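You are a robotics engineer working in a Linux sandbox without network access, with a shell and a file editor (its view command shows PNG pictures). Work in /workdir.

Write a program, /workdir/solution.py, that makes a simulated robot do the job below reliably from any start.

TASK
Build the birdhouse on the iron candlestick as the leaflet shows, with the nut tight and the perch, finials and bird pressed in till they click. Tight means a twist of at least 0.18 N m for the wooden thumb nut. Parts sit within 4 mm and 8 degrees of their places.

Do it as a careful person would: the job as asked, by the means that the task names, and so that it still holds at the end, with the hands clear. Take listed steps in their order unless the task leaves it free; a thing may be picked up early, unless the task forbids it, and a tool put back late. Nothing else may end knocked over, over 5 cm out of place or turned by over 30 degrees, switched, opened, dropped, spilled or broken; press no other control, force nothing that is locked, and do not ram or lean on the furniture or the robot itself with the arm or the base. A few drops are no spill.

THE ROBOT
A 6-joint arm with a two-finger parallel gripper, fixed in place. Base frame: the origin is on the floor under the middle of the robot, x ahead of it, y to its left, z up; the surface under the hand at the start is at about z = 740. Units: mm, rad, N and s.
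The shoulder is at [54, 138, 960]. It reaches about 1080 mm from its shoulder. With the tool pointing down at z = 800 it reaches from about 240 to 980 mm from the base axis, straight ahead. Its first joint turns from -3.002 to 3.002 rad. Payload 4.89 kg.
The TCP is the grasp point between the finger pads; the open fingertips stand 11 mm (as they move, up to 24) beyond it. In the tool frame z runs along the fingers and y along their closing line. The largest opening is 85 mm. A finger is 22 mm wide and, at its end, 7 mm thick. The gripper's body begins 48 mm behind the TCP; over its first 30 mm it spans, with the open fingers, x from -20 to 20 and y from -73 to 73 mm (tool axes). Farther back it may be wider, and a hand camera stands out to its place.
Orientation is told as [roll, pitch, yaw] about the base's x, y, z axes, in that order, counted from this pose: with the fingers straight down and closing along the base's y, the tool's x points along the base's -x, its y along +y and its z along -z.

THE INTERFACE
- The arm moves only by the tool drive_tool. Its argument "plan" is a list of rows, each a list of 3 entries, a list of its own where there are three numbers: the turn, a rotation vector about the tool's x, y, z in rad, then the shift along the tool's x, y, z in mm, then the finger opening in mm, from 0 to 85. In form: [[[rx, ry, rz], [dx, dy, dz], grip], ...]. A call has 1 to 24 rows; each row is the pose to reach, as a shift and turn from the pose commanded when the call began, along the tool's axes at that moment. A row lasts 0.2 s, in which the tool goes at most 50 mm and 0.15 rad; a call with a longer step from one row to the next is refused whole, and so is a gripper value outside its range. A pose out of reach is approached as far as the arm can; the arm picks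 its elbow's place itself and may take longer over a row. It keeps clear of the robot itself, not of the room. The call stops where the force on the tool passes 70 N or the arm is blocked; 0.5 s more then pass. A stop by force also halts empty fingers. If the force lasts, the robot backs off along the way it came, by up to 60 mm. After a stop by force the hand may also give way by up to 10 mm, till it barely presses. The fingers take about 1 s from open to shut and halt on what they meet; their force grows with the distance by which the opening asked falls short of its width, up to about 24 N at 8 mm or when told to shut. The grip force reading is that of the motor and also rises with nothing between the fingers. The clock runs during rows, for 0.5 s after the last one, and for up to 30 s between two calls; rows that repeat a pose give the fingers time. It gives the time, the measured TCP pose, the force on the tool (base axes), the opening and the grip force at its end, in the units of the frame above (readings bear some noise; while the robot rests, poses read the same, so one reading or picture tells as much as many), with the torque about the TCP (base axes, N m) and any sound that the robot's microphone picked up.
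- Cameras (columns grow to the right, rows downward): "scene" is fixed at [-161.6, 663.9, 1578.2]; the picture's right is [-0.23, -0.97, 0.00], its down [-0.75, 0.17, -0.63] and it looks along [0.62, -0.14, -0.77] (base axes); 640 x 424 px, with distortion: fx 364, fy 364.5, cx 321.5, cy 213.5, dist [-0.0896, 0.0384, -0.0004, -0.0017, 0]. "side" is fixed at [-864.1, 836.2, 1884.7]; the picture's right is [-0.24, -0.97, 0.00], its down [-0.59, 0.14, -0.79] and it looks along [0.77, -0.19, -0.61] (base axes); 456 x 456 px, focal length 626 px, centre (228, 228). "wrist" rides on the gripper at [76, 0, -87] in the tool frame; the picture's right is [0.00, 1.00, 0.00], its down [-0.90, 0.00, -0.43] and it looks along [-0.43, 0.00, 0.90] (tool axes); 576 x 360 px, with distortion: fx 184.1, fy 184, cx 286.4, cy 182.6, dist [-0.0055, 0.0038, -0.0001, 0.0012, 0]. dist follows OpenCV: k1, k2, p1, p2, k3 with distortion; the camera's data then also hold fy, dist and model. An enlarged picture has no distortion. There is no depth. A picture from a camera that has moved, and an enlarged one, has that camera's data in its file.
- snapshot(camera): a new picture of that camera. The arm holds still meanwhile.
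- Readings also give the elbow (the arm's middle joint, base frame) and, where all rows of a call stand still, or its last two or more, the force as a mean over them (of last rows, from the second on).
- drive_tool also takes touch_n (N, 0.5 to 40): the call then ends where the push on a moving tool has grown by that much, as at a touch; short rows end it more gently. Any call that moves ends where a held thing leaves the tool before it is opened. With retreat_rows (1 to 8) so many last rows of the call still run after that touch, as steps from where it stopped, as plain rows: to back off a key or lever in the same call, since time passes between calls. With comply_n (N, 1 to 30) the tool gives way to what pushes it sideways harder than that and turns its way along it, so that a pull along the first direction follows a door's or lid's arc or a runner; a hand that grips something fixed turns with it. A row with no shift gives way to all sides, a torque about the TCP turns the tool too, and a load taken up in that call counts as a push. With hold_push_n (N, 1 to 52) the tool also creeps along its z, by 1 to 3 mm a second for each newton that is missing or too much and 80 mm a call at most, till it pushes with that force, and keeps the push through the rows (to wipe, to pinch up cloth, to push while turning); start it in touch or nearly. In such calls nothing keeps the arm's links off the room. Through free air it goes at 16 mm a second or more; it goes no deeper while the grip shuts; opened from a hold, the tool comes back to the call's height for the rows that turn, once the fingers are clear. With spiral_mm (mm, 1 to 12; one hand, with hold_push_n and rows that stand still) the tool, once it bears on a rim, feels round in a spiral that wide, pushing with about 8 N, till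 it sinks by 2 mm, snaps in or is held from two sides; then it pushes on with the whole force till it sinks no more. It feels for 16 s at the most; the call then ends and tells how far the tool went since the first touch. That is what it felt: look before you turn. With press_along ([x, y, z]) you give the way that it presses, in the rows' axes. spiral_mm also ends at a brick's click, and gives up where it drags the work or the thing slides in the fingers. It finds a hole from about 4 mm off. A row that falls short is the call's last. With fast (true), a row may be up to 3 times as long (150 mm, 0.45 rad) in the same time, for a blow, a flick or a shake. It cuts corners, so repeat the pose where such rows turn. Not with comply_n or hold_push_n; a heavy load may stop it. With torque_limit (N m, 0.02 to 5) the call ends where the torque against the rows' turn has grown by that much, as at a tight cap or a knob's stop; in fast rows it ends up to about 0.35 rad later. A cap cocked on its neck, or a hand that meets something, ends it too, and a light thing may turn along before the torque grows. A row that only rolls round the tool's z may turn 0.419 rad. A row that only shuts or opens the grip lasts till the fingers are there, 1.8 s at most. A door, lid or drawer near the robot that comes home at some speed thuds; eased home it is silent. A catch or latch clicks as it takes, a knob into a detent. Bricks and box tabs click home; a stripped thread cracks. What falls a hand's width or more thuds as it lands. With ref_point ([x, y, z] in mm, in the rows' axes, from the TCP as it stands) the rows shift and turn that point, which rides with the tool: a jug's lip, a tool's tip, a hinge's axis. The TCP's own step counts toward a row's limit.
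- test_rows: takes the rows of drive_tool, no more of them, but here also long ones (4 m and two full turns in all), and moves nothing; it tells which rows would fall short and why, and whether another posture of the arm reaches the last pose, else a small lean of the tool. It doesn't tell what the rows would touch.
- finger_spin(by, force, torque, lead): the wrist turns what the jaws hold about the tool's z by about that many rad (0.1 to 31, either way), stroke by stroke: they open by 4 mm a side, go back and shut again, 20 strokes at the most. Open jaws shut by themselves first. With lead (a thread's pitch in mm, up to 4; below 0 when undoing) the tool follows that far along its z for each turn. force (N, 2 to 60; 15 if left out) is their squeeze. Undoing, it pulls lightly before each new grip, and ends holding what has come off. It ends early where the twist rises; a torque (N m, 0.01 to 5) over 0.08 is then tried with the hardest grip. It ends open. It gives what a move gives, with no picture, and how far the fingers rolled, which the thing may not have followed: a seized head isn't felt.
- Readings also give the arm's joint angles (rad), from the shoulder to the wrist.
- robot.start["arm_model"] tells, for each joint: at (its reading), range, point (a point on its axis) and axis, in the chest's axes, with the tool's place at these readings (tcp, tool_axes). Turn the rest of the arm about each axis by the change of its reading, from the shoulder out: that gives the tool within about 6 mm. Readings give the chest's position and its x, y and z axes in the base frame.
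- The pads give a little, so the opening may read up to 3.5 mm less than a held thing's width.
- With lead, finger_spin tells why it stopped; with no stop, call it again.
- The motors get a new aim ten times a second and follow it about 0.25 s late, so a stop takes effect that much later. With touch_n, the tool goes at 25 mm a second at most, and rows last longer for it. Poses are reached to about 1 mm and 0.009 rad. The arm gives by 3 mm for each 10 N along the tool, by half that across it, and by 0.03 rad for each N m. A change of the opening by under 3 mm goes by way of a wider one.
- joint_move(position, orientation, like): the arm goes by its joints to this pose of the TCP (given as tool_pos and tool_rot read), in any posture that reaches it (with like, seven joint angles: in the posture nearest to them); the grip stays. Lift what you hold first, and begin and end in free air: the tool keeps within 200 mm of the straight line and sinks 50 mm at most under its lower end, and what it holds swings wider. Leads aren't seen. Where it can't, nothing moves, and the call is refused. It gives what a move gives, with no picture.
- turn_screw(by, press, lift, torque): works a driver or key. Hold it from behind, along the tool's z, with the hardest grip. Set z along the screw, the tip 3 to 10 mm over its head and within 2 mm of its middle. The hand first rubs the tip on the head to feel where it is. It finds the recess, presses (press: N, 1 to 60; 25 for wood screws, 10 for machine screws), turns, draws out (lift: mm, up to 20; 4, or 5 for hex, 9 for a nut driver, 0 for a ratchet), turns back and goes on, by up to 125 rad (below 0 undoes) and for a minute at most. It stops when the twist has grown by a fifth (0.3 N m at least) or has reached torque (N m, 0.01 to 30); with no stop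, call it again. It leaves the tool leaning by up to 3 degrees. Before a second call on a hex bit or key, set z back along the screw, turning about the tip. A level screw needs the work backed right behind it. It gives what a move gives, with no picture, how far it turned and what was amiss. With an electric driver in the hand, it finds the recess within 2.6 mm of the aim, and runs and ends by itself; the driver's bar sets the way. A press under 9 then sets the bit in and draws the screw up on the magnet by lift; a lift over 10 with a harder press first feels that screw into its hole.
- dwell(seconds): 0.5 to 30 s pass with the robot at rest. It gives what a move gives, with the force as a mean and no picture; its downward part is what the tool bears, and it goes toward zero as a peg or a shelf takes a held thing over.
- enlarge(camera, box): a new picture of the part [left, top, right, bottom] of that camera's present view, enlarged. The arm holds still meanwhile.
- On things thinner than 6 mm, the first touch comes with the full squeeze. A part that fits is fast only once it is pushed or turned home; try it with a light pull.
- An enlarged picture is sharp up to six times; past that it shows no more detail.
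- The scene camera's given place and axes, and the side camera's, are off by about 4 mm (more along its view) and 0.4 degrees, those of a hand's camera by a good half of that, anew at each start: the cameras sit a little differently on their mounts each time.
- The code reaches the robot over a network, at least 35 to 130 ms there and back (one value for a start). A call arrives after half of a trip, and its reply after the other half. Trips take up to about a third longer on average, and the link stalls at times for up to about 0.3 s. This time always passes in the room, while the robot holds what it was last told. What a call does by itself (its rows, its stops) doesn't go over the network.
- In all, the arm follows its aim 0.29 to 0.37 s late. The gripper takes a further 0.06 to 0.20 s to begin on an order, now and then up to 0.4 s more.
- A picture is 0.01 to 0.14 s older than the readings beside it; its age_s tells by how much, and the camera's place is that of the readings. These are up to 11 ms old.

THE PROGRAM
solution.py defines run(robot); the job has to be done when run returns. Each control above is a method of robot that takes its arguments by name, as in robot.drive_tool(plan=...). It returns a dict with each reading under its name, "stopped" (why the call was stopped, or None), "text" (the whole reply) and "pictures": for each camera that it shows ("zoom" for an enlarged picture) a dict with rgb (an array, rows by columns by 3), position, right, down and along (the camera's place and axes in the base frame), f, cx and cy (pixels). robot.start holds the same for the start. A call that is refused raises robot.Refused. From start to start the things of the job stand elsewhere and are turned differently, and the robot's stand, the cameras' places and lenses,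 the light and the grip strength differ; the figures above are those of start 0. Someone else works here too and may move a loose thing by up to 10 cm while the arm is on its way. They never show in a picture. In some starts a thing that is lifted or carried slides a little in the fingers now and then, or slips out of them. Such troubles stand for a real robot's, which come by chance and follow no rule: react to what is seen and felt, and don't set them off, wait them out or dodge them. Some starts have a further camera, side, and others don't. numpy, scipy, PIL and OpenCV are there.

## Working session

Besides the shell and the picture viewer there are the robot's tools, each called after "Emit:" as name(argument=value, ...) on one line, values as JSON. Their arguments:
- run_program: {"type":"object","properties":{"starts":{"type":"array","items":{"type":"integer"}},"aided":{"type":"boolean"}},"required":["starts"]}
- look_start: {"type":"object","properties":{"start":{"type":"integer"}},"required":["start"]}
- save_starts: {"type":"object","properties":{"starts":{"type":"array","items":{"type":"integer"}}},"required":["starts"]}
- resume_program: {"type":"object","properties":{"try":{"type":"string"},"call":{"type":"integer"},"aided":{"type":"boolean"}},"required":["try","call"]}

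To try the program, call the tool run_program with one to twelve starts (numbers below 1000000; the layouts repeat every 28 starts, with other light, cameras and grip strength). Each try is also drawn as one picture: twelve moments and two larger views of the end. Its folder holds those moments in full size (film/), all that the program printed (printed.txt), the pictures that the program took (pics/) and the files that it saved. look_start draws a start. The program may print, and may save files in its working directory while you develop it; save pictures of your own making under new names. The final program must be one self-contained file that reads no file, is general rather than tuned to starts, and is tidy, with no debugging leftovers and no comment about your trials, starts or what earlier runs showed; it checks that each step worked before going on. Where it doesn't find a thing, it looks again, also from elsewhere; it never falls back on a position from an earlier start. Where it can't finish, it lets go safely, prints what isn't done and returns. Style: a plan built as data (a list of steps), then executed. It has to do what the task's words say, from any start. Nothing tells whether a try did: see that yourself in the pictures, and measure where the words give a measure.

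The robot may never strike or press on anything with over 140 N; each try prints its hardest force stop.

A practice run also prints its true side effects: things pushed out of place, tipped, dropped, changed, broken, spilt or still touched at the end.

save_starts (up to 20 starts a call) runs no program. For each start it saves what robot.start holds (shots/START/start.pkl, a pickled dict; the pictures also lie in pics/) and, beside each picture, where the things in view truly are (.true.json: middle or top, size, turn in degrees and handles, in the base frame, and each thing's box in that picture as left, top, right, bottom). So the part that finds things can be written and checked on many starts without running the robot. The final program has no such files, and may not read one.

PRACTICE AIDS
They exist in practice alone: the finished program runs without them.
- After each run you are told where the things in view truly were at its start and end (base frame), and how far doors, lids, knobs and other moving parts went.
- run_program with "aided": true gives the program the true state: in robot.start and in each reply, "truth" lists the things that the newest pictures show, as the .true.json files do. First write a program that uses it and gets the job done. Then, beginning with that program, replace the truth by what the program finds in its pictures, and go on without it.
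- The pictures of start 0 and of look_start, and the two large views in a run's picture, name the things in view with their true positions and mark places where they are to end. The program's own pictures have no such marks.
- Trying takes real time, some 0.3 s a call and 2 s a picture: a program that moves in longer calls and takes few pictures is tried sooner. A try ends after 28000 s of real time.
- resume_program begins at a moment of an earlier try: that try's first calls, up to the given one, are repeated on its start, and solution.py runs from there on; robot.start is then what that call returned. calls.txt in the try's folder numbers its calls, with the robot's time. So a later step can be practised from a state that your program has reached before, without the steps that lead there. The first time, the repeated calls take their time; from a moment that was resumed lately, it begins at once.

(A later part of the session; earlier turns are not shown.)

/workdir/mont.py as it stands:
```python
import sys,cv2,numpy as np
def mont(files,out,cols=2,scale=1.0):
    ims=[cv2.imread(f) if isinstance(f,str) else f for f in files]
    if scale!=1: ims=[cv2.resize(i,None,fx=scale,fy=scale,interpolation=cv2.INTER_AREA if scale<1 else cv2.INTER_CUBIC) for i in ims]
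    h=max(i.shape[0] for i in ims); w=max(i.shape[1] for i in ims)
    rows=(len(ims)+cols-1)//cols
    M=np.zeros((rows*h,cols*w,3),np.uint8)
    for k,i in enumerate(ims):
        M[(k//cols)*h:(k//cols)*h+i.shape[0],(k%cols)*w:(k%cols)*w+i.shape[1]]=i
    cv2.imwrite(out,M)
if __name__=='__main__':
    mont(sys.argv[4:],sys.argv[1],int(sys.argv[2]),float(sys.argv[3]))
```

```bash
cd /workdir && grep -E "v5[1-7] " runs/019_start3/log.txt | cut -c1-120; python3 mont.py /tmp/m.png 3 0.6 runs/019_start3/v051*.jpg runs/019_start3/v05[5-7]*.jpg runs/019_start3/v07[4-7]*.jpg runs/019_start8/v005*.jpg runs/019_start1/v06[4-5]*.jpg runs/019_start1/v074*.jpg
```

```text
  v51 pick picket 6 ok 0.99 | 0.3 -0.2 0.0 / 0.4 0.2 0.3
  v52 inspect picket 6 ok 0.49 0.51 0.76 0.41 0.19 0.51 0.20 0.39 | 17.7 -0.2 -5.6 / 0.2 -23.1 0.2
  v53 locate candlestick FAIL 0.46 | 0.0 0.0 0.0 / 0.0 0.0 0.0
  v54 search candlestick ok 0.46 0.09 0.12 0.08 0.09 0.07 0.08 | 0.0 -0.3 0.3 / 0.0 -0.1 0.3
  v55 inspect picket 6 ok 0.05 0.02 -0.08 0.23 0.44 0.02 0.03 0.09 | 8.8 0.0 -6.7 / -0.0 -10.3 0.0
  v56 refine candlestick FAIL 0.41 | 0.0 0.0 0.0 / 0.0 0.0 0.0
  v57 check picket 6 ok 0.41 | -0.8 -0.3 0.2 / 0.3 -0.7 -0.2
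```

View /tmp/m.png

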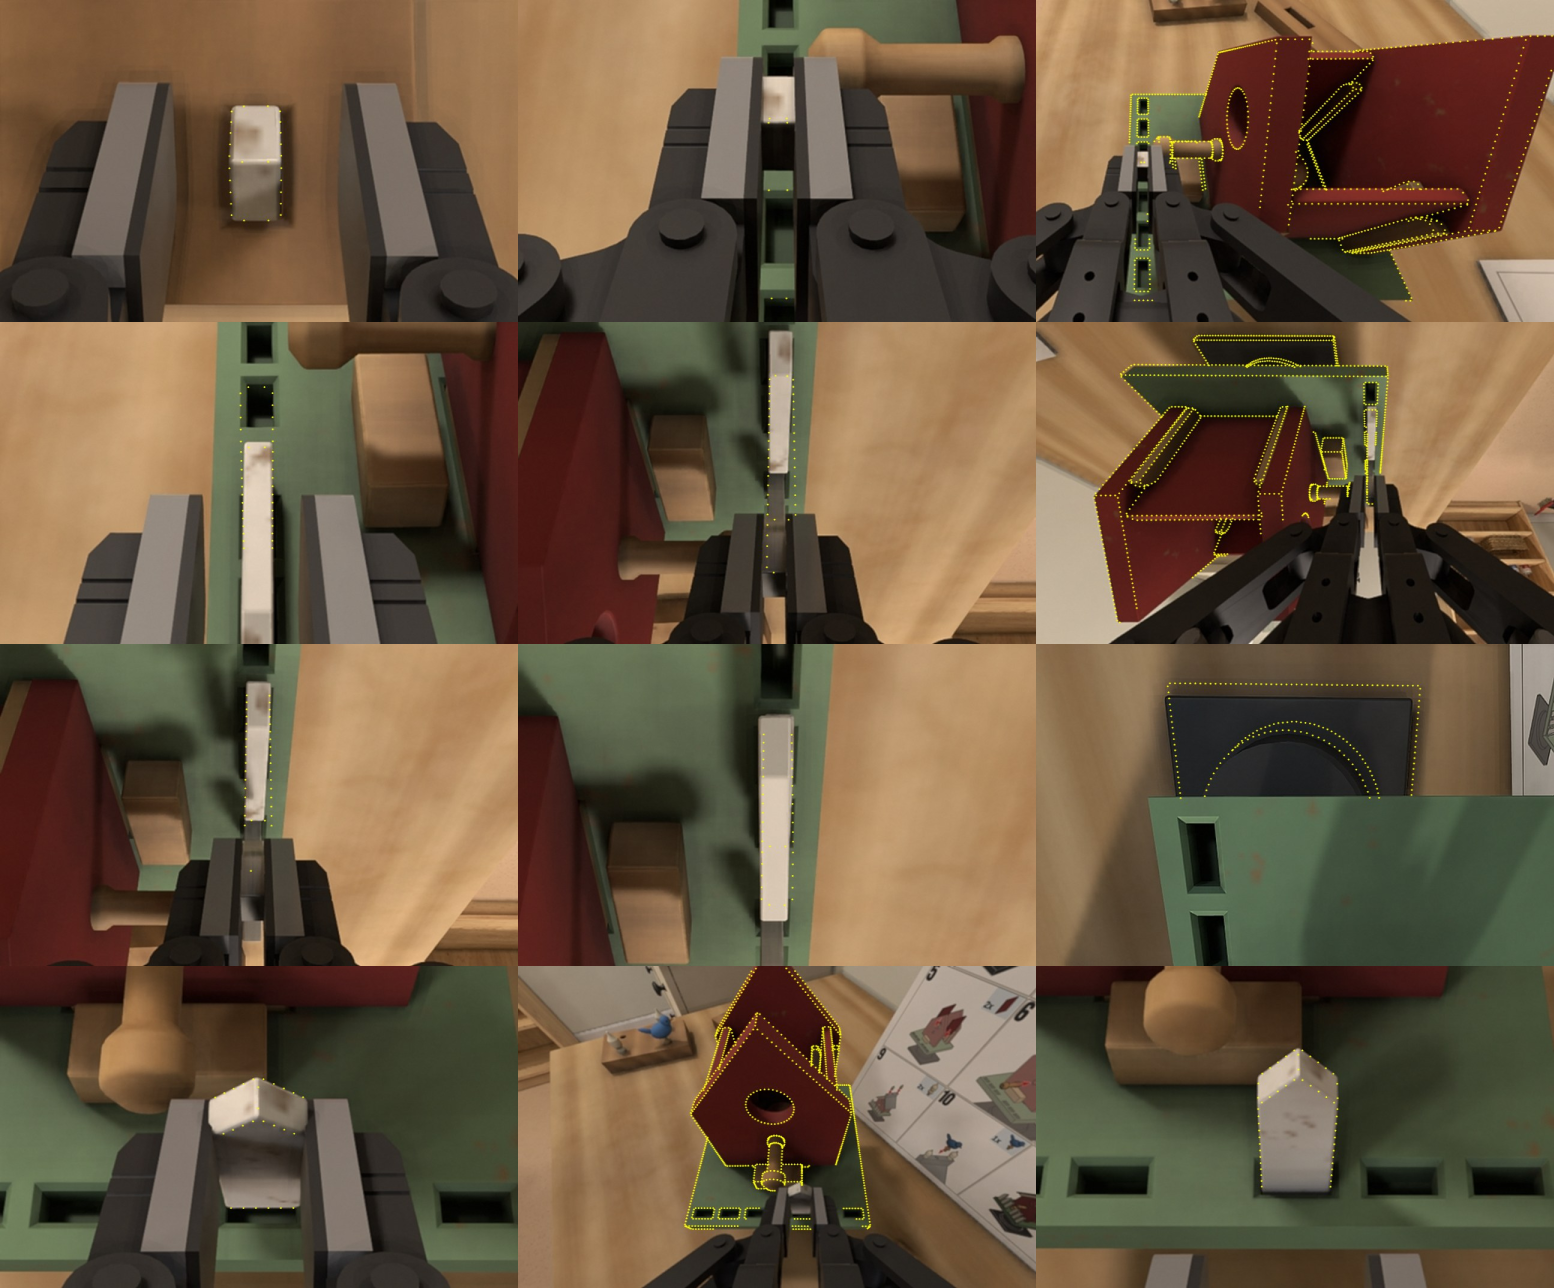

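```bash
cd /workdir; wc -l src/*.py dev/*.py; cat mk.sh; cat src/a_geometry.py src/b_kit.py
```

```text
   194 src/a_geometry.py
   187 src/b_kit.py
   260 src/c_vision.py
   115 src/d_arm.py
   297 src/e_plan.py
   351 src/f_build.py
    13 dev/c1.py
    22 dev/c2.py
    15 dev/c3.py
    19 dev/c4.py
    32 dev/dims.py
    38 dev/e1.py
    30 dev/e2.py
    29 dev/e3.py
    29 dev/e4.py
    14 dev/e5.py
    20 dev/e6.py
    22 dev/e7.py
    13 dev/h.py
    51 dev/harness.py
    86 dev/lib0.py
    77 dev/log.py
    21 dev/off.py
    24 dev/p1.py
    17 dev/q1.py
    37 dev/q2.py
    18 dev/q3.py
    21 dev/r1.py
    27 dev/t1.py
    14 dev/t2.py
    35 dev/t3.py
    31 dev/t4.py
     7 dev/truths.py
   133 dev/vis0.py
  2299 total
#!/bin/sh
cd /workdir; cat src/*.py dev/harness.py dev/log.py "$@" > solution.py && python3 -m py_compile solution.py
"""Builds the birdhouse on the iron candlestick, as its leaflet shows.

Lengths are in mm and forces in N. Angles are in degrees, except for joint angles and rotation vectors.
"""
import functools
import itertools
import math
from dataclasses import dataclass, replace

import cv2
import numpy as np
from scipy.optimize import least_squares
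from scipy.spatial import ConvexHull
from scipy.spatial.transform import Rotation


class Trouble(Exception):
    """A step did not work."""


# ---------------------------------------------------------------- poses and shapes

class Pose:
    """A rigid placement. pose @ pose composes; pose @ points places the points."""

    def __init__(self, p=(0, 0, 0), R=np.eye(3)):
        self.p, self.R = np.array(p, float), np.array(R, float)

    def __matmul__(self, other):
        if isinstance(other, Pose):
            return Pose(self.R @ other.p + self.p, self.R @ other.R)
        return np.asarray(other, float) @ self.R.T + self.p

    def inverse(self):
        return Pose(-self.R.T @ self.p, self.R.T)

    def moved(self, shift):
        return Pose(self.p + shift, self.R)

    def rotvec(self):
        return Rotation.from_matrix(self.R).as_rotvec()

    def angle(self):
        return math.degrees(np.linalg.norm(self.rotvec()))

    def yaw(self):
        return math.degrees(math.atan2(self.R[1, 0], self.R[0, 0]))

    def towards(self, other, share):
        step = self.inverse() @ other
        return self @ twist(np.r_[step.p, step.rotvec()] * share)


def twist(x):
    return Pose(x[:3], Rotation.from_rotvec(x[3:]).as_matrix())


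def turn(axis, degrees):
    return Pose(R=Rotation.from_euler(axis, degrees, degrees=True).as_matrix())


def at(x=0.0, y=0.0, z=0.0, yaw=0.0):
    return Pose((x, y, z), turn("z", yaw).R)


X, Y, Z = np.eye(3)
DOWN = Pose(R=np.diag([-1.0, 1.0, -1.0]))


def box(x0, x1, y0, y1, z0, z1):
    return np.array(list(itertools.product((x0, x1), (y0, y1), (z0, z1))), float)


def plate(outline, y0, y1):
    """An (x, z) outline, drawn out along y."""
    return np.array([(x, y, z) for x, z in outline for y in (y0, y1)], float)


def lathe(*profile, sides=20):
    """A (radius, z) profile, turned round z."""
    a = np.arange(sides) * 2 * np.pi / sides
    return np.concatenate([np.c_[r * np.cos(a), r * np.sin(a), np.full(sides, z)] for r, z in profile])


def egg(x, z, length, width, height, pitch=0.0):
    ball = lathe(*[(math.sin(u), math.cos(u)) for u in np.linspace(0.1, np.pi - 0.1, 10)], sides=16)
    return at(x, 0, z) @ turn("y", -pitch) @ (ball[:, [2, 0, 1]] * [length, width, height])


def slot(x, y, length, width):
    """The rim of a slot in the plane z = 0, with that plane's normal."""
    corners = [(-1, -1), (1, -1), (1, 1), (-1, 1)]
    return np.array([(x + i * length / 2, y + j * width / 2, 0) for i, j in corners]), Z


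def bore(pose, radius):
    """The rim of a round hole in the xy plane of a pose, with that plane's normal."""
    return pose @ lathe((radius, 0)), pose.R[:, 2]


class Shape:
    """A union of convex solids, with the rims of its holes and points along all its edges."""

    def __init__(self, solids, rims=(), colour=None, step=2.5):
        self.solids, self.colour, self.planes, edges = solids, colour, [], []
        for points in solids:
            hull = ConvexHull(points)
            normal, corner = hull.equations[:, :3], hull.simplices
            self.planes.append(np.unique(hull.equations.round(5), axis=0))
            i, k = np.nonzero(hull.neighbors > np.arange(len(normal))[:, None])
            j = hull.neighbors[i, k]
            rows = np.c_[points[corner[i, (k + 1) % 3]], points[corner[i, (k + 2) % 3]], normal[i], normal[j]]
            edges.append(rows[(normal[i] * normal[j]).sum(1) < 0.99999])
        edges += [np.c_[loop, np.roll(loop, -1, 0), np.tile(n, (len(loop), 2))] for loop, n in rims]
        start, end, left, right = np.split(np.concatenate(edges), 4, axis=1)
        length = np.linalg.norm(end - start, axis=1)
        count = np.maximum(1, np.round(length / step)).astype(int)
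        e = np.repeat(np.arange(len(count)), count)
        along = (np.arange(len(e)) - np.repeat(np.cumsum(count) - count, count) + 0.5) / count[e]
        self.points = start[e] + along[:, None] * (end - start)[e]
        self.tangent = ((end - start) / length[:, None])[e]
        self.weight = np.minimum(1, (length / count)[e] / step)
        self.left, self.right = left[e], right[e]
        bend = (self.left * self.right).sum(1)
        self.sharp = (bend < 0.8) | (bend > 0.999999)
        self.corners = np.concatenate(solids)
        self.low, self.high = self.corners.min(0), self.corners.max(0)
        self.middle, self.radius = (self.low + self.high) / 2, np.linalg.norm(self.high - self.low) / 2

    def inner(self):
        """Points spread evenly through the shape."""
        points = np.random.default_rng(0).uniform(self.low, self.high, (3000, 3))
        return points[self.depths(points) < -1.5][:60]

    def centre(self):
        """The centre of mass."""
        points = np.random.default_rng(0).uniform(self.low, self.high, (20000, 3))
        return points[self.depths(points) < 0].mean(0)

    def depths(self, points):
        """How far outside each point lies."""
        return np.min([(points @ planes[:, :3].T + planes[:, 3]).max(1) for planes in self.planes], axis=0)

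    def hides(self, points, eye, margin):
        """Which points lie behind this shape, grown by the margin, as seen from the eye."""
        hidden = np.zeros(len(points), bool)
        ray = points - eye
        aside = np.linalg.norm(np.cross(ray, self.middle - eye), axis=1)
        near = np.nonzero(aside < (self.radius + 3) * np.linalg.norm(ray, axis=1))[0]
        for planes in self.planes if len(near) else ():
            a = points[near] @ planes[:, :3].T + planes[:, 3] - margin
            b = planes[:, :3] @ eye + planes[:, 3] - margin
            cut = a / np.where(a == b, 1e-9, a - b)
            enter = np.where((a > 0) & (b <= 0), cut, 0).max(1)
            leave = np.where((a <= 0) & (b > 0), cut, 1).min(1)
            hidden[near] |= (enter < leave) & ~((a > 0) & (b > 0)).any(1)
        return hidden

    def outline(self, eye):
        """The edge points that show from the eye."""
        ray = eye - self.points
        a, b = (ray * self.left).sum(1) > 0, (ray * self.right).sum(1) > 0
        shown = np.nonzero((a != b) | (self.sharp & a & b))[0]
        return shown[~self.hides(self.points[shown], eye, -0.15)]

    def distance(self, points, far):
        """How near the nearest of the points is, up to far."""
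        points = points[((points > self.low - far) & (points < self.high + far)).all(1)]
        return self.depths(points).min(initial=far)


@dataclass(eq=False)
class Thing:
    name: str
    shape: Shape
    pose: Pose

    def middle(self):
        return self.pose @ self.shape.middle

    def corners(self):
        return self.pose @ self.shape.corners

    def gap(self, other, far):
        """The room between two things, up to far."""
        if np.linalg.norm(self.middle() - other.middle()) > self.shape.radius + other.shape.radius + far:
            return far
        relative = self.pose.inverse() @ other.pose
        return min(self.shape.distance(relative @ other.shape.points, far),
                   other.shape.distance(relative.inverse() @ self.shape.points, far))


# ---------------------------------------------------------------- the kit

GABLE_Y, WALL_X, PICKET_Y, PICKET_XS = 42.0, 40.0, -94.0, (19.0, -19.0, 41.0, -41.0, 63.0, -63.0)
PERCH_Z, PEAK_Z, RIDGE_Z, FINIAL_Y = 41.0, 122.0, 92.0, 50.0
TABLE_Z, SEAT_Z, STUD_Z = 740.0, 86.7, 95.0
PEG = lathe((4, 0), (4, -11), sides=12)


def gable(*rims):
    """Origin: the middle of the lower edge. The cleats that guide the walls are on the +y side."""
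    cleats = [plate([(x + s * 3.5, 1), (x + s * 11.5, 1), (x + s * 11.5, 61.6), (x + s * 6.5, 61.6),
                     (x + s * 3.5, 56)], 6.01, 11) for x in (-WALL_X, WALL_X) for s in (-1, 1)]
    board = plate([(-52, 0), (52, 0), (52, 70), (0, PEAK_Z), (-52, 70)], -6, 6)
    return Shape([board, box(-25, 25, -6, 6, -11, -0.01), *cleats], rims, "red")


CANDLESTICK = Shape([box(-62, 62, -62, 62, 0, 8.7), lathe((46, 8.71), (46, 14), (12, 30), sides=32),
                     lathe((36, 68), (36, 74.7), sides=32), box(-10.9, 10.9, -10.9, 10.9, 74.71, 84.1),
                     lathe((4, 84.11), (4, STUD_Z), sides=12)], colour="black")
FLOOR = Shape([box(-76, 76, -104.5, 60.5, -12, 0), box(-20, 20, -71.5, -55, 0.01, 15)],
              [slot(0, 0, 24.8, 24.8), slot(0, GABLE_Y, 53.5, 15), slot(0, -GABLE_Y, 53.5, 15),
               *[slot(x, PICKET_Y, 17.4, 9.1) for x in PICKET_XS]], "green")
NUT = Shape([lathe((16.9, 0.7), (16.6, 16.8), sides=32)], colour="brown")
BACK_GABLE = gable()
FRONT_GABLE = gable(bore(at(0, -6, 74.7) @ turn("x", 90), 15), bore(at(0, 6, 74.7) @ turn("x", -90), 15),
                    bore(at(0, -6, PERCH_Z) @ turn("x", 90), 6))
WALL = Shape([box(-35.3, 35.3, -3, 3, 0, 77)], colour="red")
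PICKET = Shape([plate([(-7, 0), (7, 0), (7, 43), (0, 52), (-7, 43)], -3, 3)], colour="white")
ROOF = Shape([box(-9.55, 9.55, -64, 64, 68, RIDGE_Z),
              *[plate([(s * 0.01, 65.6), (s * 65.6, 0), (s * 69.4, 3.8), (s * 3.8, 69.4)], -64, 64) for s in (-1, 1)]],
             [bore(at(0, y, RIDGE_Z), 5.8) for y in (-FINIAL_Y, 0, FINIAL_Y)], "grey")
FINIAL = Shape([lathe((8.1, 0.01), (8.1, 3.7), (5, 6.6)), lathe((5, 6.61), (8.5, 11.8), (8.5, 21.6), (2.8, 28.4)),
                lathe((2.8, 28.41), (0.65, 34.5)), PEG], colour="white")
PERCH = Shape([lathe((6.6, 0.01), (6.6, 2.6), (5, 5.3)), lathe((5, 5.31), (5, 28.6)),
               lathe((5, 28.61), (8, 30), (8, 36.4), (4.5, 39.6), (1, 40)), PEG], colour="pine")
BIRD = Shape([egg(1.7, 20.8, 20, 11.5, 11.5, 14.3), egg(15.9, 33.6, 8, 8, 8), egg(-20.5, 24.1, 13.5, 4, 3.6, -19.5),
              at(0, 0, 33.6) @ turn("y", 90) @ lathe((2.2, 24.1), (0.2, 30.3), sides=8),
              lathe((6.8, 0.01), (6.8, 3)), lathe((2.5, 3.01), (2.5, 12), sides=12), PEG], colour="blue")
LEAFLET = Shape([np.array([(x, y, z) for x in (-211, 211) for y, z in ((0, 0), (149, 263), (191, 0))])], colour="white")


def holder(length, width, height, rims):
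    return Shape([box(-length / 2, length / 2, -width / 2, width / 2, 0, height)],
                 [(loop + Z * height, normal) for loop, normal in rims])


PICKET_ROWS = list(itertools.product((-24, 24), (-50, 0, 50)))
GABLE_RACK = holder(270, 60, 19.5, [slot(x, 0, 53.5, 15) for x in (-72, 72)])
WALL_RACK = holder(210, 54, 20, [slot(x, 0, 74, 9.1) for x in (-54, 54)])
PICKET_RACK = holder(90, 150, 18, [slot(x, y, 17.4, 9.1) for x, y in PICKET_ROWS])
TRAY = holder(90, 150, 21.5, [bore(at(x, y), 5.8) for x in (-24, 24) for y in (-40, 40)])

# What stands together on the table: (name, shape, pose), the thing that carries the others first.
GROUPS = [
    [("floor", FLOOR, at(z=12))],
    [("candlestick", CANDLESTICK, at())],
    [("roof", ROOF, at())],
    [("gable rack", GABLE_RACK, at()), ("front gable", FRONT_GABLE, at(72, 0, 19.6)),
     ("back gable", BACK_GABLE, at(-72, 0, 19.6))],
    [("wall rack", WALL_RACK, at()), ("wall 1", WALL, at(-54, 0, 6)), ("wall 2", WALL, at(54, 0, 6))],
    [("leaflet", LEAFLET, at())],
    [("picket rack", PICKET_RACK, at()),
     *[(f"picket {i + 1}", PICKET, at(x, y, 6.5)) for i, (x, y) in enumerate(PICKET_ROWS)]],
    [("tray", TRAY, at()), ("perch", PERCH, at(-24, -40, 22)), ("finial 1", FINIAL, at(24, -40, 22)),
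     ("finial 2", FINIAL, at(-24, 40, 22)), ("bird", BIRD, at(24, 40, 22, 90))],
    [("nut", NUT, at())],
]

# The motions that leave a part as it was.
ROUND, HALF_TURNS = [at(yaw=a) for a in range(0, 360, 30)], [at(), at(yaw=180)]
SYMMETRIES = {FLOOR: [at()], FRONT_GABLE: [at()], BACK_GABLE: [at()], BIRD: [at()], PICKET: HALF_TURNS, ROOF: HALF_TURNS,
              WALL: HALF_TURNS + [at(z=77) @ turn(axis, 180) for axis in "xy"], NUT: ROUND, FINIAL: ROUND, PERCH: ROUND}


def squared(shape, pose):
    """The same pose; for a round part that is not upright, with its y axis level."""
    if SYMMETRIES.get(shape) is not ROUND or abs(pose.R[2, 2]) > 0.98:
        return pose
    return pose @ at(yaw=math.degrees(math.atan2(pose.R[2, 1], pose.R[2, 0])))


def misplacement(thing, goal):
    """How far a thing's middle is from where it would be in the goal pose, and by how much it is turned."""
    errors = [(goal @ same).inverse() @ thing.pose for same in SYMMETRIES.get(thing.shape, [Pose()])]
    error = min(errors, key=Pose.angle)
    angle = math.degrees(math.acos(min(1, error.R[2, 2]))) if SYMMETRIES.get(thing.shape) is ROUND else error.angle()
    return math.dist(error @ thing.shape.middle, thing.shape.middle), angle


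@functools.cache
def rests(shape):
    """The poses in which a part can rest on the plane z = 0 with its centre over the origin, the lowest first."""
    planes, poses = ConvexHull(shape.corners).equations, []
    heights = -(planes[:, :3] @ shape.centre + planes[:, 3])
    for height, down in zip(np.sort(heights), planes[np.argsort(heights), :3]):
        stable = (planes[:, :3] @ (shape.centre + height * down) + planes[:, 3]).max() < 0.01
        if stable and all((pose @ same).R[2] @ down > -0.9 for pose in poses for same in SYMMETRIES[shape]):
            lying = squared(shape, Pose(R=Rotation.align_vectors([-Z], [down])[0].as_matrix()))
            poses.append(lying.moved(Z * height - lying @ shape.centre))
    return poses


# ---------------------------------------------------------------- the robot's build

SHOULDER = np.array([60.0, 0.0, 960.0])
UPPER_ARM, FOREARM, WRIST_SIDE, WRIST_OUT, WRIST_TO_TCP = 425.0, 392.0, 134.0, 100.0, 242.0
ROLL_LIMIT = 2.98
CAMERA_MOUNT = at(75.6, 0, -87.5) @ turn("y", -25.5) @ turn("z", 90)


def fingertip(opening):
    """How far the fingertips stand beyond the TCP."""
    return math.sqrt(57.15 ** 2 - (opening / 2 - 5.6) ** 2) - 32.9


def pads(opening):
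    tip = fingertip(opening)
    half = [(11, tip - 37.5), (11, tip - 4), (9.8, tip - 1.2), (7, tip)]
    outline = [(s * x, z) for x, z in half for s in (-1, 1)]
    return [plate(outline, s * opening / 2, s * (opening / 2 + 6.6)) for s in (-1, 1)]


@functools.cache
def hand_shape(opening):
    """The gripper and its camera in the tool frame."""
    def link(half_width, side, *joints, radius=6.5):
        return np.array([(x, side * (y + radius * math.cos(a)), z + radius * math.sin(a)) for y, z in joints
                         for a in np.arange(8) * np.pi / 4 for x in (-half_width, half_width)])

    inner, tip = opening / 2, fingertip(opening)
    swing = math.asin((inner - 5.6) / 57.15) - 0.70
    knuckle = (30.6 + 31.8 * math.cos(swing + 0.13), -83.4 - 31.8 * math.sin(swing + 0.13))
    solids = [lathe((38, -78), (42, -150), (42, -200), sides=12), box(-20, 20, -38, 38, -78, -62),
              box(-56, -38, -17, 17, -135, -70), CAMERA_MOUNT @ box(-19, 19, -19, 19, -32, -8), *pads(opening)]
    for side in (-1, 1):
        solids += [link(7.5, side, (inner + 6.5, tip - 30), (inner + 7.8, tip - 45), (inner + 25.7, tip - 51)),
                   link(19.5, side, (inner + 7.8, tip - 45), (12.7, -77)),
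                   link(13.5, side, (inner + 25.7, tip - 51), knuckle, (30.6, -83.4))]
    return Shape(solids, step=4)


def hand_at(tool, opening):
    return Thing("hand", hand_shape(round(min(85, max(1, opening)))), tool)


def joints_for(tool):
    """The six joint angles for a tool pose, and how much farther the arm could stretch."""
    axis = tool.R[:, 2]
    wrist = tool.p - WRIST_TO_TCP * axis - SHOULDER
    pan = math.atan2(wrist[1], wrist[0]) - math.asin(WRIST_SIDE / max(WRIST_SIDE, math.hypot(*wrist[:2])))
    out, side = np.array([math.cos(pan), math.sin(pan), 0]), np.array([-math.sin(pan), math.cos(pan), 0])
    link = np.cross(axis, side)
    bend = math.atan2(np.linalg.norm(link), axis @ side)
    link /= np.linalg.norm(link) + 1e-12
    x, z = (wrist - WRIST_OUT * link) @ out, (wrist - WRIST_OUT * link)[2]
    elbow = math.acos(np.clip((x * x + z * z - UPPER_ARM ** 2 - FOREARM ** 2) / (2 * UPPER_ARM * FOREARM), -1, 1))
    lift = math.atan2(x, z) - math.atan2(FOREARM * math.sin(elbow), UPPER_ARM + FOREARM * math.cos(elbow))
    pitch = lift + elbow + math.atan2(link[2], link @ out)
    roll = math.atan2(link @ tool.R[:, 1], -link @ tool.R[:, 0])
    return np.array([pan, lift, elbow, pitch, bend, roll]), UPPER_ARM + FOREARM - math.hypot(x, z)


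def arm_at(joints):
    """The tool pose for six joint angles, and points along the wrist and the forearm."""
    pan, lift, elbow, pitch, bend, roll = joints
    out, side = np.array([math.cos(pan), math.sin(pan), 0]), np.array([-math.sin(pan), math.cos(pan), 0])
    fore = math.sin(lift + elbow) * out + math.cos(lift + elbow) * Z
    end = SHOULDER + UPPER_ARM * (math.sin(lift) * out + math.cos(lift) * Z) + FOREARM * fore
    link = math.cos(pitch - lift - elbow) * out + math.sin(pitch - lift - elbow) * Z
    wrist = end + WRIST_SIDE * side + WRIST_OUT * link
    axis = math.cos(bend) * side + math.sin(bend) * np.cross(side, link)
    x = -math.cos(roll) * link - math.sin(roll) * np.cross(axis, link)
    points = [wrist, wrist - WRIST_OUT * link, end + WRIST_SIDE / 2 * side, *[end - d * fore for d in (0, 80, 160, 240)]]
    return Pose(wrist + WRIST_TO_TCP * axis, np.c_[x, np.cross(axis, x), axis]), np.array(points)


def reachable(tool, spare=3.0):
    joints, slack = joints_for(tool)
    return slack >= spare and abs(joints[5]) < ROLL_LIMIT and 0.35 < joints[4] < np.pi - 0.35


def polar(point):
    """Radius and bearing of a point about the arm's base."""
    x, y = np.asarray(point)[:2] - SHOULDER[:2]
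    return math.hypot(x, y), math.degrees(math.atan2(y, x))
```

```bash
cd /workdir; cat src/c_vision.py src/d_arm.py
```

```text
# ---------------------------------------------------------------- seeing

# log(red / green), log(blue / green) and log brightness: of the table's wood, and of each colour against the wood.
WOOD = (0.27, -0.37, 4.6)
TONES = {"green": (-0.39, 0.05, 0.0), "black": (-0.16, 0.27, -0.8), "brown": (0.07, 0.05, -0.35),
         "grey": (-0.23, 0.32, -0.1), "red": (0.73, 0.19, -0.6), "white": (-0.15, 0.21, 0.25),
         "pine": (0.02, -0.03, 0.1), "blue": (-0.6, 0.65, 0.05), "wood": (0, 0, 0)}


class View:
    """An undistorted picture with its camera's pose, and the hand as it stood."""

    def __init__(self, rgb, focal, centre, camera, hand):
        self.rgb, self.focal, self.centre, self.camera, self.hand = rgb, focal, np.array(centre), camera, hand
        self.smooth = cv2.GaussianBlur(rgb.astype(np.float32), (0, 0), 0.7)

    def pixels(self, local):
        return local[..., :2] / np.maximum(local[..., 2:], 1) * self.focal + self.centre

    def project(self, points):
        return self.pixels(self.camera.inverse() @ points)

    def contains(self, pixels):
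        return ((pixels > 2) & (pixels < np.array(self.rgb.shape[1::-1]) - 3)).all(-1)

    def in_sight(self, points, others):
        """Which points lie in the picture with nothing before them."""
        local = self.camera.inverse() @ points
        seen = self.contains(self.pixels(local)) & (local[:, 2] > 20)
        for other in (self.hand, *others):
            back = other.pose.inverse()
            seen[seen] = ~other.shape.hides(back @ points[seen], back @ self.camera.p, 1 if other is self.hand else -0.8)
        return seen

    def shown(self, thing, others):
        """The edge points of a thing that are in sight."""
        index = thing.shape.outline(thing.pose.inverse() @ self.camera.p)
        return index[self.in_sight(thing.pose @ thing.shape.points[index], [o for o in others if o.name != thing.name])]

    def tones(self):
        red, green, blue = np.moveaxis(np.log(self.smooth + 6), 2, 0)
        tones = np.stack([red - green, blue - green, (red + green + blue) / 3], axis=2)
        some = tones[::4, ::4].reshape(-1, 3)
        wood = some[(abs(some - WOOD) < (0.12, 0.15, 0.8)).all(1)]
        return tones - np.float32(np.median(wood, axis=0) if len(wood) > 0.1 * len(some) else WOOD)

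    def likeness(self, colour):
        """How well each pixel fits a colour, from 0 to 1."""
        tone = np.float32(TONES[colour])
        doubt = np.float32([0.06 + 0.2 * np.hypot(*tone[:2])] * 2 + [0.4])
        return np.exp(-(((self.tones - tone) / doubt) ** 2).sum(2) / 2)

    def coloured(self, things, others):
        """How well the picture shows the colours of the things where they are thought to be."""
        values = []
        for thing in (t for t in things if t.shape.colour):
            points = thing.pose @ thing.shape.inner
            points = points[self.in_sight(points, [o for o in (*things, *others) if o.name != thing.name])]
            values += list(lookup(self.likeness(thing.shape.colour), self.project(points)))
        return np.mean(np.minimum(1, 4 * np.array(values))) if values else 0.0

    def edge_maps(self):
        """For each of eight directions, how clearly an edge runs that way near each pixel."""
        dx, dy = (cv2.Sobel(self.smooth, -1, *order, scale=0.25) for order in ((1, 0), (0, 1)))
        xx, yy, xy = (dx * dx).sum(2), (dy * dy).sum(2), (dx * dy).sum(2)
        strength, across = (xx + yy) / (xx + yy + 150), np.arctan2(2 * xy, xx - yy) / 2
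        maps = [strength * np.sin(across - k * math.pi / 8) ** 12 for k in range(8)]
        return np.array([sum(cv2.dilate(m, np.ones((size, size))) for size in (3, 7, 13)) / 3 for m in maps])


def lookup(image, pixels, *layer):
    """The values of an image at the nearest pixels, 0 outside it."""
    column, row = np.moveaxis(np.rint(pixels).astype(int), -1, 0)
    inside = (column >= 0) & (row >= 0) & (column < image.shape[-1]) & (row < image.shape[-2])
    return image[(*layer, row * inside, column * inside)] * inside


def sample(image, pixels):
    pixels = pixels.astype(np.float32)
    return cv2.remap(image, pixels[..., 0], pixels[..., 1], cv2.INTER_LINEAR, borderMode=cv2.BORDER_REPLICATE)


class Edges:
    """The edge points of some things that show in a view, paired with edges of the picture."""

    def __init__(self, view, things, others):
        picks = [(thing, view.shown(thing, others)) for thing in things]
        self.view = view
        self.points = np.concatenate([t.pose @ t.shape.points[i] for t, i in picks])
        self.tangent = np.concatenate([t.shape.tangent[i] @ t.pose.R.T for t, i in picks])
        self.length = np.concatenate([t.shape.weight[i] for t, i in picks])

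    def place(self, motion):
        """Projects the points after a motion of the things."""
        view = self.view
        to_camera = view.camera.inverse() @ motion
        local = to_camera @ self.points
        self.pixels, self.scale = view.pixels(local), view.focal / local[:, 2]
        along = view.pixels(local + self.tangent @ to_camera.R.T) - self.pixels
        size = np.linalg.norm(along, axis=1) + 1e-9
        self.along = along / size[:, None]
        self.normal = self.along[:, ::-1] * [-1, 1]
        self.expected = self.length * np.minimum(1, size / self.scale)

    def pair(self, motion, reach):
        """Finds the likeliest edge of the picture across each point, within about reach."""
        self.place(motion)
        span = int(max(3, reach * np.median(self.scale))) + 2
        steps = np.arange(-span, span + 1)
        grid = self.pixels[:, None] + steps[None, :, None] * self.normal[:, None]
        profile = sum(sample(self.view.smooth, grid + k * self.along[:, None]) for k in (-2, 0, 2)) / 3
        slope = np.linalg.norm(profile[:, 2:] - profile[:, :-2], axis=2)
        before, middle, after = slope[:, :-2], slope[:, 1:-1], slope[:, 2:]
        strength = middle * ((middle >= before) & (middle > after))
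        offset = steps[2:-2] + np.clip((before - after) / np.minimum(before - 2 * middle + after, -1e-6), -1, 1) / 2
        merit = strength ** 2.5 / (strength ** 2 + 64) * np.exp(-2 * (offset / span) ** 2)
        best = np.arange(len(merit)), merit.argmax(1)
        self.found = self.pixels + offset[best][:, None] * self.normal
        self.weight = self.expected * strength[best] ** 2 / (strength[best] ** 2 + 25)

    def misfit(self, motion, frame):
        """How far each point lies from its edge in pixels, and how that changes with a twist in the frame."""
        to_camera = self.view.camera.inverse()
        points = motion @ self.points
        local = to_camera @ points
        error = ((self.view.pixels(local) - self.found) * self.normal).sum(1)
        pull = np.c_[self.normal, -(self.normal * local[:, :2]).sum(1) / local[:, 2]] * self.scale[:, None]
        pull = pull @ (to_camera @ frame).R
        return error, np.c_[pull, np.cross(frame.inverse() @ points, pull)]

    def borne_out(self, motion, frame):
        """The share of the edges that the picture confirms, with the rarer direction counting as much as the other."""
        near = abs(self.misfit(motion, frame)[0]) < np.maximum(1, 0.5 * self.scale)
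        found, expected = (np.linalg.det(self.normal.T * w @ self.normal) for w in (self.weight * near, self.expected))
        return math.sqrt(max(0, found) / (expected + 1e-6))


ON_TABLE = (20, 20, 0.3, 0.1, 0.1, 10)
ROUGHLY_ON_TABLE = (20, 20, 3, 0.5, 0.5, 10)


def fit(things, views, others, frame, spread, reach):
    """Moves things as one body till their edges lie on those in the views.

    The spread is the doubt about their pose along and about the axes of the frame. Returns the motion and the
    share of the edges that the pictures bear out.
    """
    edges = [e for e in (Edges(view, things, [*others, *things]) for view in views) if len(e.points) > 5]
    stiffness = np.r_[spread[:3], np.radians(spread[3:])] ** -2.0
    x, motion = np.zeros(6), Pose()
    if not edges:
        return motion, 0.0
    for width in [*np.geomspace(reach, 0.7, 3 + round(2.5 * math.log(reach / 0.7))), 0.7]:
        for e in edges:
            e.pair(motion, width)
        for _ in range(3):
            matrix, vector = np.diag(stiffness), -stiffness * x
            for e in edges:
                error, jacobian = e.misfit(motion, frame)
                soft = np.maximum(0.6, width * e.scale / 4)
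                weighted = jacobian.T * (e.weight / (1 + (error / soft) ** 2) ** 2 / (2 * soft) ** 2)
                matrix, vector = matrix + weighted @ jacobian, vector - weighted @ error
            x += np.linalg.solve(matrix, vector)
            motion = frame @ twist(x) @ frame.inverse()
    return motion, np.average([e.borne_out(motion, frame) for e in edges], weights=[len(e.points) for e in edges])


def guesses(view, things, others, region, count=6):
    """Slides and turns things as one body over a round region of the table: (middle, radius).

    Returns the motions that suit the colours and edges of the view best.
    """
    painted = [t for t in things if t.shape.colour]
    key = max(painted, key=lambda t: t.shape.radius)
    maps = {colour: view.likeness(colour) for colour in {t.shape.colour for t in painted}}
    anchor = key.pose @ key.shape.inner[np.argmin(np.linalg.norm(key.shape.inner - key.shape.middle, axis=1))]
    random = np.random.default_rng(0)
    edges = np.concatenate([np.c_[t.pose @ t.shape.points - anchor, t.shape.tangent @ t.pose.R.T,
                                  t.shape.left @ t.pose.R.T, t.shape.right @ t.pose.R.T, t.shape.sharp] for t in things])
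    share = np.concatenate([t.shape.weight * (1 if t.shape.colour else 0.3) for t in things])
    points, tangent, left, right, sharp = np.split(random.choice(edges, 400, p=share / share.sum()), [3, 6, 9, 12], 1)

    def rate(trials, with_edges=True):
        """Each trial is a place for the anchor and a turn about it."""
        spin, spots = Rotation.from_rotvec(-trials[:, 3:] * Z, degrees=True).as_matrix(), trials[:, None, :3]
        colour = np.mean([lookup(maps[t.shape.colour], view.project(spots + (t.pose @ t.shape.inner - anchor) @ spin))
                         .mean(1) for t in painted], axis=0)
        if not with_edges:
            return colour
        placed = spots + points @ spin
        a, b = (((view.camera.p - placed) * (side @ spin)).sum(2) > 0 for side in (left, right))
        facing, pixels = (a != b) | ((sharp.T > 0) & a & b), view.project(placed)
        dx, dy = np.moveaxis(view.project(placed + tangent @ spin) - pixels, 2, 0)
        layer = np.rint(np.arctan2(dy, dx) * 8 / np.pi).astype(int) % 8
        return colour * (lookup(view.edge_maps, pixels, layer) * facing).sum(1) / (1 + facing.sum(1))

    def best(trials, count, apart):
        scores = np.concatenate([rate(chunk) for chunk in np.array_split(trials, 1 + len(trials) // 1000)])
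        trials, chosen = trials[np.argsort(-scores)], []
        while len(trials) and len(chosen) < count:
            chosen.append(trials[0])
            offset = abs(trials - trials[0])
            trials = trials[(offset[:, :2].max(1) > apart * step) | (abs((offset[:, 3] + 180) % 360 - 180) > apart * 10)]
        return np.array(chosen)

    step = np.clip(key.shape.radius / 8, 4, 16)
    width = round(4 * key.shape.radius * view.focal / (view.camera.p[2] - anchor[2]))
    contrast = maps[key.shape.colour] - cv2.blur(maps[key.shape.colour], (width, width))
    contrast *= cv2.blur(view.likeness("wood"), (width, width)) > 0.1
    middle, radius = region
    x, y = np.mgrid[-radius:radius:step, -radius:radius:step].reshape(2, -1)
    spots = np.c_[x + middle[0], y + middle[1], np.full(len(x), anchor[2])][np.hypot(x, y) < radius]
    merit = lookup(contrast, view.project(spots))
    spots = spots[merit > 0.15][np.argsort(-merit[merit > 0.15])]
    spots = spots[view.in_sight(spots, others)][:1500]
    if not len(spots):
        return []
    turned = [np.c_[spots, np.full(len(spots), yaw)] for yaw in range(0, 360, 10)]
    trials = np.concatenate([group[np.argsort(-rate(group, False))[:200]] for group in turned])
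    for scatter in 0.7, 0.4, 0.2:
        trials = best(trials, 60, 1.5)
        trials = np.concatenate([trials, *(trials + random.normal(0, scatter, (30, *trials.shape)) * (step, step, 0, 10))])
    return [at(*trial) @ Pose(-anchor) for trial in best(trials, count, 2.5)]


def calibrate(thing, views, finger_view, fingers):
    """Corrects the views for the true seat of the hand's camera. Returns that correction and the thing's pose.

    The views show the thing with the hand turned about. The finger view shows the finger pads.
    """
    def sighting(target, view, spread, reach):
        motion, _ = fit([target], [view], [], target.pose, spread, reach)
        rough = Thing(target.name, target.shape, motion @ target.pose)
        motion, quality = fit([rough], [view], [], rough.pose, (3, 3, 3, 2, 2, 2), 1.5)
        return [(view, target, view.project(motion @ rough.corners()))] if quality > 0.5 else []

    def misfit(x):
        errors = [x / ([5] * 3 + [0.01] * 3 + [20] * 3 + [0.002, 0.002, 0.2])]
        for view, target, pixels in seen:
            pose = target.pose @ twist(x[6:]) if target is thing else target.pose
            error = view.pixels((view.camera @ twist(x[:6])).inverse() @ pose @ target.shape.corners) - pixels
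            errors.append(error.ravel() * 4 / math.sqrt(len(error)))
        return np.concatenate(errors)

    thing, correction = Thing(thing.name, thing.shape, thing.pose), Pose()
    for spread, reach, with_fingers in ((10, 10, 5, 0.6, 0.6, 3), 14, False), ((2, 2, 2, 0.3, 0.3, 1), 2.5, True):
        seen = [s for view in views for s in sighting(thing, view, spread, reach)]
        if len(seen) < 3:
            raise Trouble("the hand's camera could not be calibrated")
        if with_fingers:
            seen += sighting(fingers, finger_view, spread, reach)
        x = least_squares(misfit, np.zeros(12), loss="soft_l1", x_scale="jac").x
        thing.pose, correction = thing.pose @ twist(x[6:]), correction @ twist(x[:6])
        for view in (*views, finger_view):
            view.camera = view.camera @ twist(x[:6])
    return correction, thing.pose


# ---------------------------------------------------------------- moving

class Arm:
    """The robot's controls, in poses of the base frame."""

    def __init__(self, robot):
        self.robot, self.mount, self.grip, self.heard = robot, CAMERA_MOUNT, 85.0, ""
        self.read(robot.start)
        self.aim = self.tool

    def read(self, reply):
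        self.reply = reply
        self.tool = Pose(reply["tool_pos"], Rotation.from_euler("xyz", reply["tool_rot"]).as_matrix() @ DOWN.R)
        self.opening, self.force = reply["grip_width"], np.array(reply["force"])
        self.heard += str(reply.get("heard") or "")

    def follow(self, waypoints, stride=45.0, **options):
        """Goes straight from one pose to the next. Returns why it was stopped, if it was."""
        poses = [self.aim]
        for goal in waypoints:
            start = poses[-1]
            step = start.inverse() @ goal
            count = max(1, math.ceil(np.linalg.norm(step.p) / stride), math.ceil(step.angle() / min(7, stride / 4)))
            poses += [start.towards(goal, (k + 1) / count) for k in range(count)]
        poses = poses[1:]
        while poses:
            steps = [self.aim.inverse() @ pose for pose in poses[:24]]
            steps = list(itertools.takewhile(lambda s: s.angle() < 110, steps))
            goal, poses = poses[len(steps) - 1], poses[len(steps):]
            plan = [[s.rotvec().tolist(), s.p.tolist(), self.grip] for s in steps]
            self.read(self.robot.drive_tool(plan=plan, **options))
            strayed = np.linalg.norm(self.tool.p - goal.p) > 5 or {"comply_n", "hold_push_n"} & set(options)
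            self.aim = self.tool if strayed or self.reply["stopped"] else goal.towards(self.tool, 0.35)
            if self.reply["stopped"]:
                return self.reply["stopped"]
        return None

    def set_grip(self, opening):
        self.grip = float(opening)
        self.read(self.robot.drive_tool(plan=[[[0, 0, 0], [0, 0, 0], self.grip]]))

    def rest(self, seconds=0.5):
        self.read(self.robot.dwell(seconds=seconds))

    def spin(self, **how):
        self.read(self.robot.finger_spin(**how))
        self.aim, self.grip = self.tool, self.opening

    def preview(self, tool):
        """A view that tells what the hand's camera would take in from a pose."""
        wide = self.robot.start["pictures"]["wrist"]
        return View(wide["rgb"], wide["f"], (wide["cx"], wide["cy"]), tool @ self.mount, hand_at(tool, self.opening))

    def look(self, points, margin=12.0):
        """An enlarged picture from the hand's camera that takes in the points."""
        wide = self.robot.start["pictures"]["wrist"]
        camera, size = self.tool @ self.mount, np.array(wide["rgb"].shape[1::-1], float)
        local = camera.inverse() @ points
        depth = np.maximum(local[:, 2:], 30)
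        pixels = local[:, :2] / depth * wide["f"] + [wide["cx"], wide["cy"]]
        low, high = (pixels - margin * wide["f"] / depth).min(0), (pixels + margin * wide["f"] / depth).max(0)
        half = size / 2 * np.clip(((high - low) / size).max(), 1 / 6, 1)
        centre = np.clip((low + high) / 2, half, size - half)
        return self.enlarge(np.r_[centre - half, centre + half])

    def enlarge(self, corners):
        picture = self.robot.enlarge(camera="wrist", box=[float(c) for c in corners])["pictures"]["zoom"]
        return View(picture["rgb"], picture["f"], (picture["cx"] - 0.5, picture["cy"] - 0.5),
                    self.tool @ self.mount, hand_at(self.tool, self.opening))

    def panorama(self):
        """A sharp picture of all that the hand's camera sees before the fingers, put together from six."""
        wide = self.robot.start["pictures"]["wrist"]
        size = np.array(wide["rgb"].shape[1::-1]) // 3
        rgb, centre = np.zeros((6 * size[1] - 8, 9 * size[0] - 12, 3), np.uint8), 3 * np.array([wide["cx"], wide["cy"]]) - 8
        for corner in itertools.product(range(3), range(2)):
            tile = self.enlarge(np.r_[corner * size, corner * size + size])
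            scale = 3 * wide["f"] / tile.focal
            cv2.warpAffine(tile.rgb, np.c_[np.eye(2) * scale, centre - scale * tile.centre], rgb.shape[1::-1], rgb,
                           cv2.INTER_LINEAR, cv2.BORDER_TRANSPARENT)
        return View(rgb, 3 * wide["f"], centre, tile.camera, tile.hand)


def viewpoint(point, distance, yaw, tilt=0.0, above=10.0, aside=0.0):
    """The tool pose that has a point at a distance from the camera, so far above and beside its axis."""
    attitude = turn("z", yaw) @ turn("y", tilt) @ DOWN
    return attitude.moved(point - attitude @ CAMERA_MOUNT @ turn("x", above) @ turn("y", aside) @ (Z * distance))


def outward(point):
    return turn("z", polar(point)[1]) @ X


def drawn_in(tool):
    """The pose, moved towards the robot as far as the arm's reach demands."""
    while joints_for(tool)[1] < 4 and polar(tool.p)[0] > 400:
        tool = tool.moved(-2 * outward(tool.p))
    return tool


def rise(pose, height):
    path = []
    while pose.p[2] < height - 0.1:
        pose = drawn_in(pose.moved(Z * min(25, height - pose.p[2])))
        path.append(pose)
    return path


def swing(start, goal):
    """Poses from start to goal with the joints turning evenly, so that the wrist stays within its range."""
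    a, b = joints_for(start)[0], joints_for(goal)[0]
    count = math.ceil(max(abs(b - a).max() / 0.11, np.linalg.norm(goal.p - start.p) / 40, 1))
    return [arm_at(a + (b - a) * k / count)[0] for k in range(1, count)] + [goal]
```

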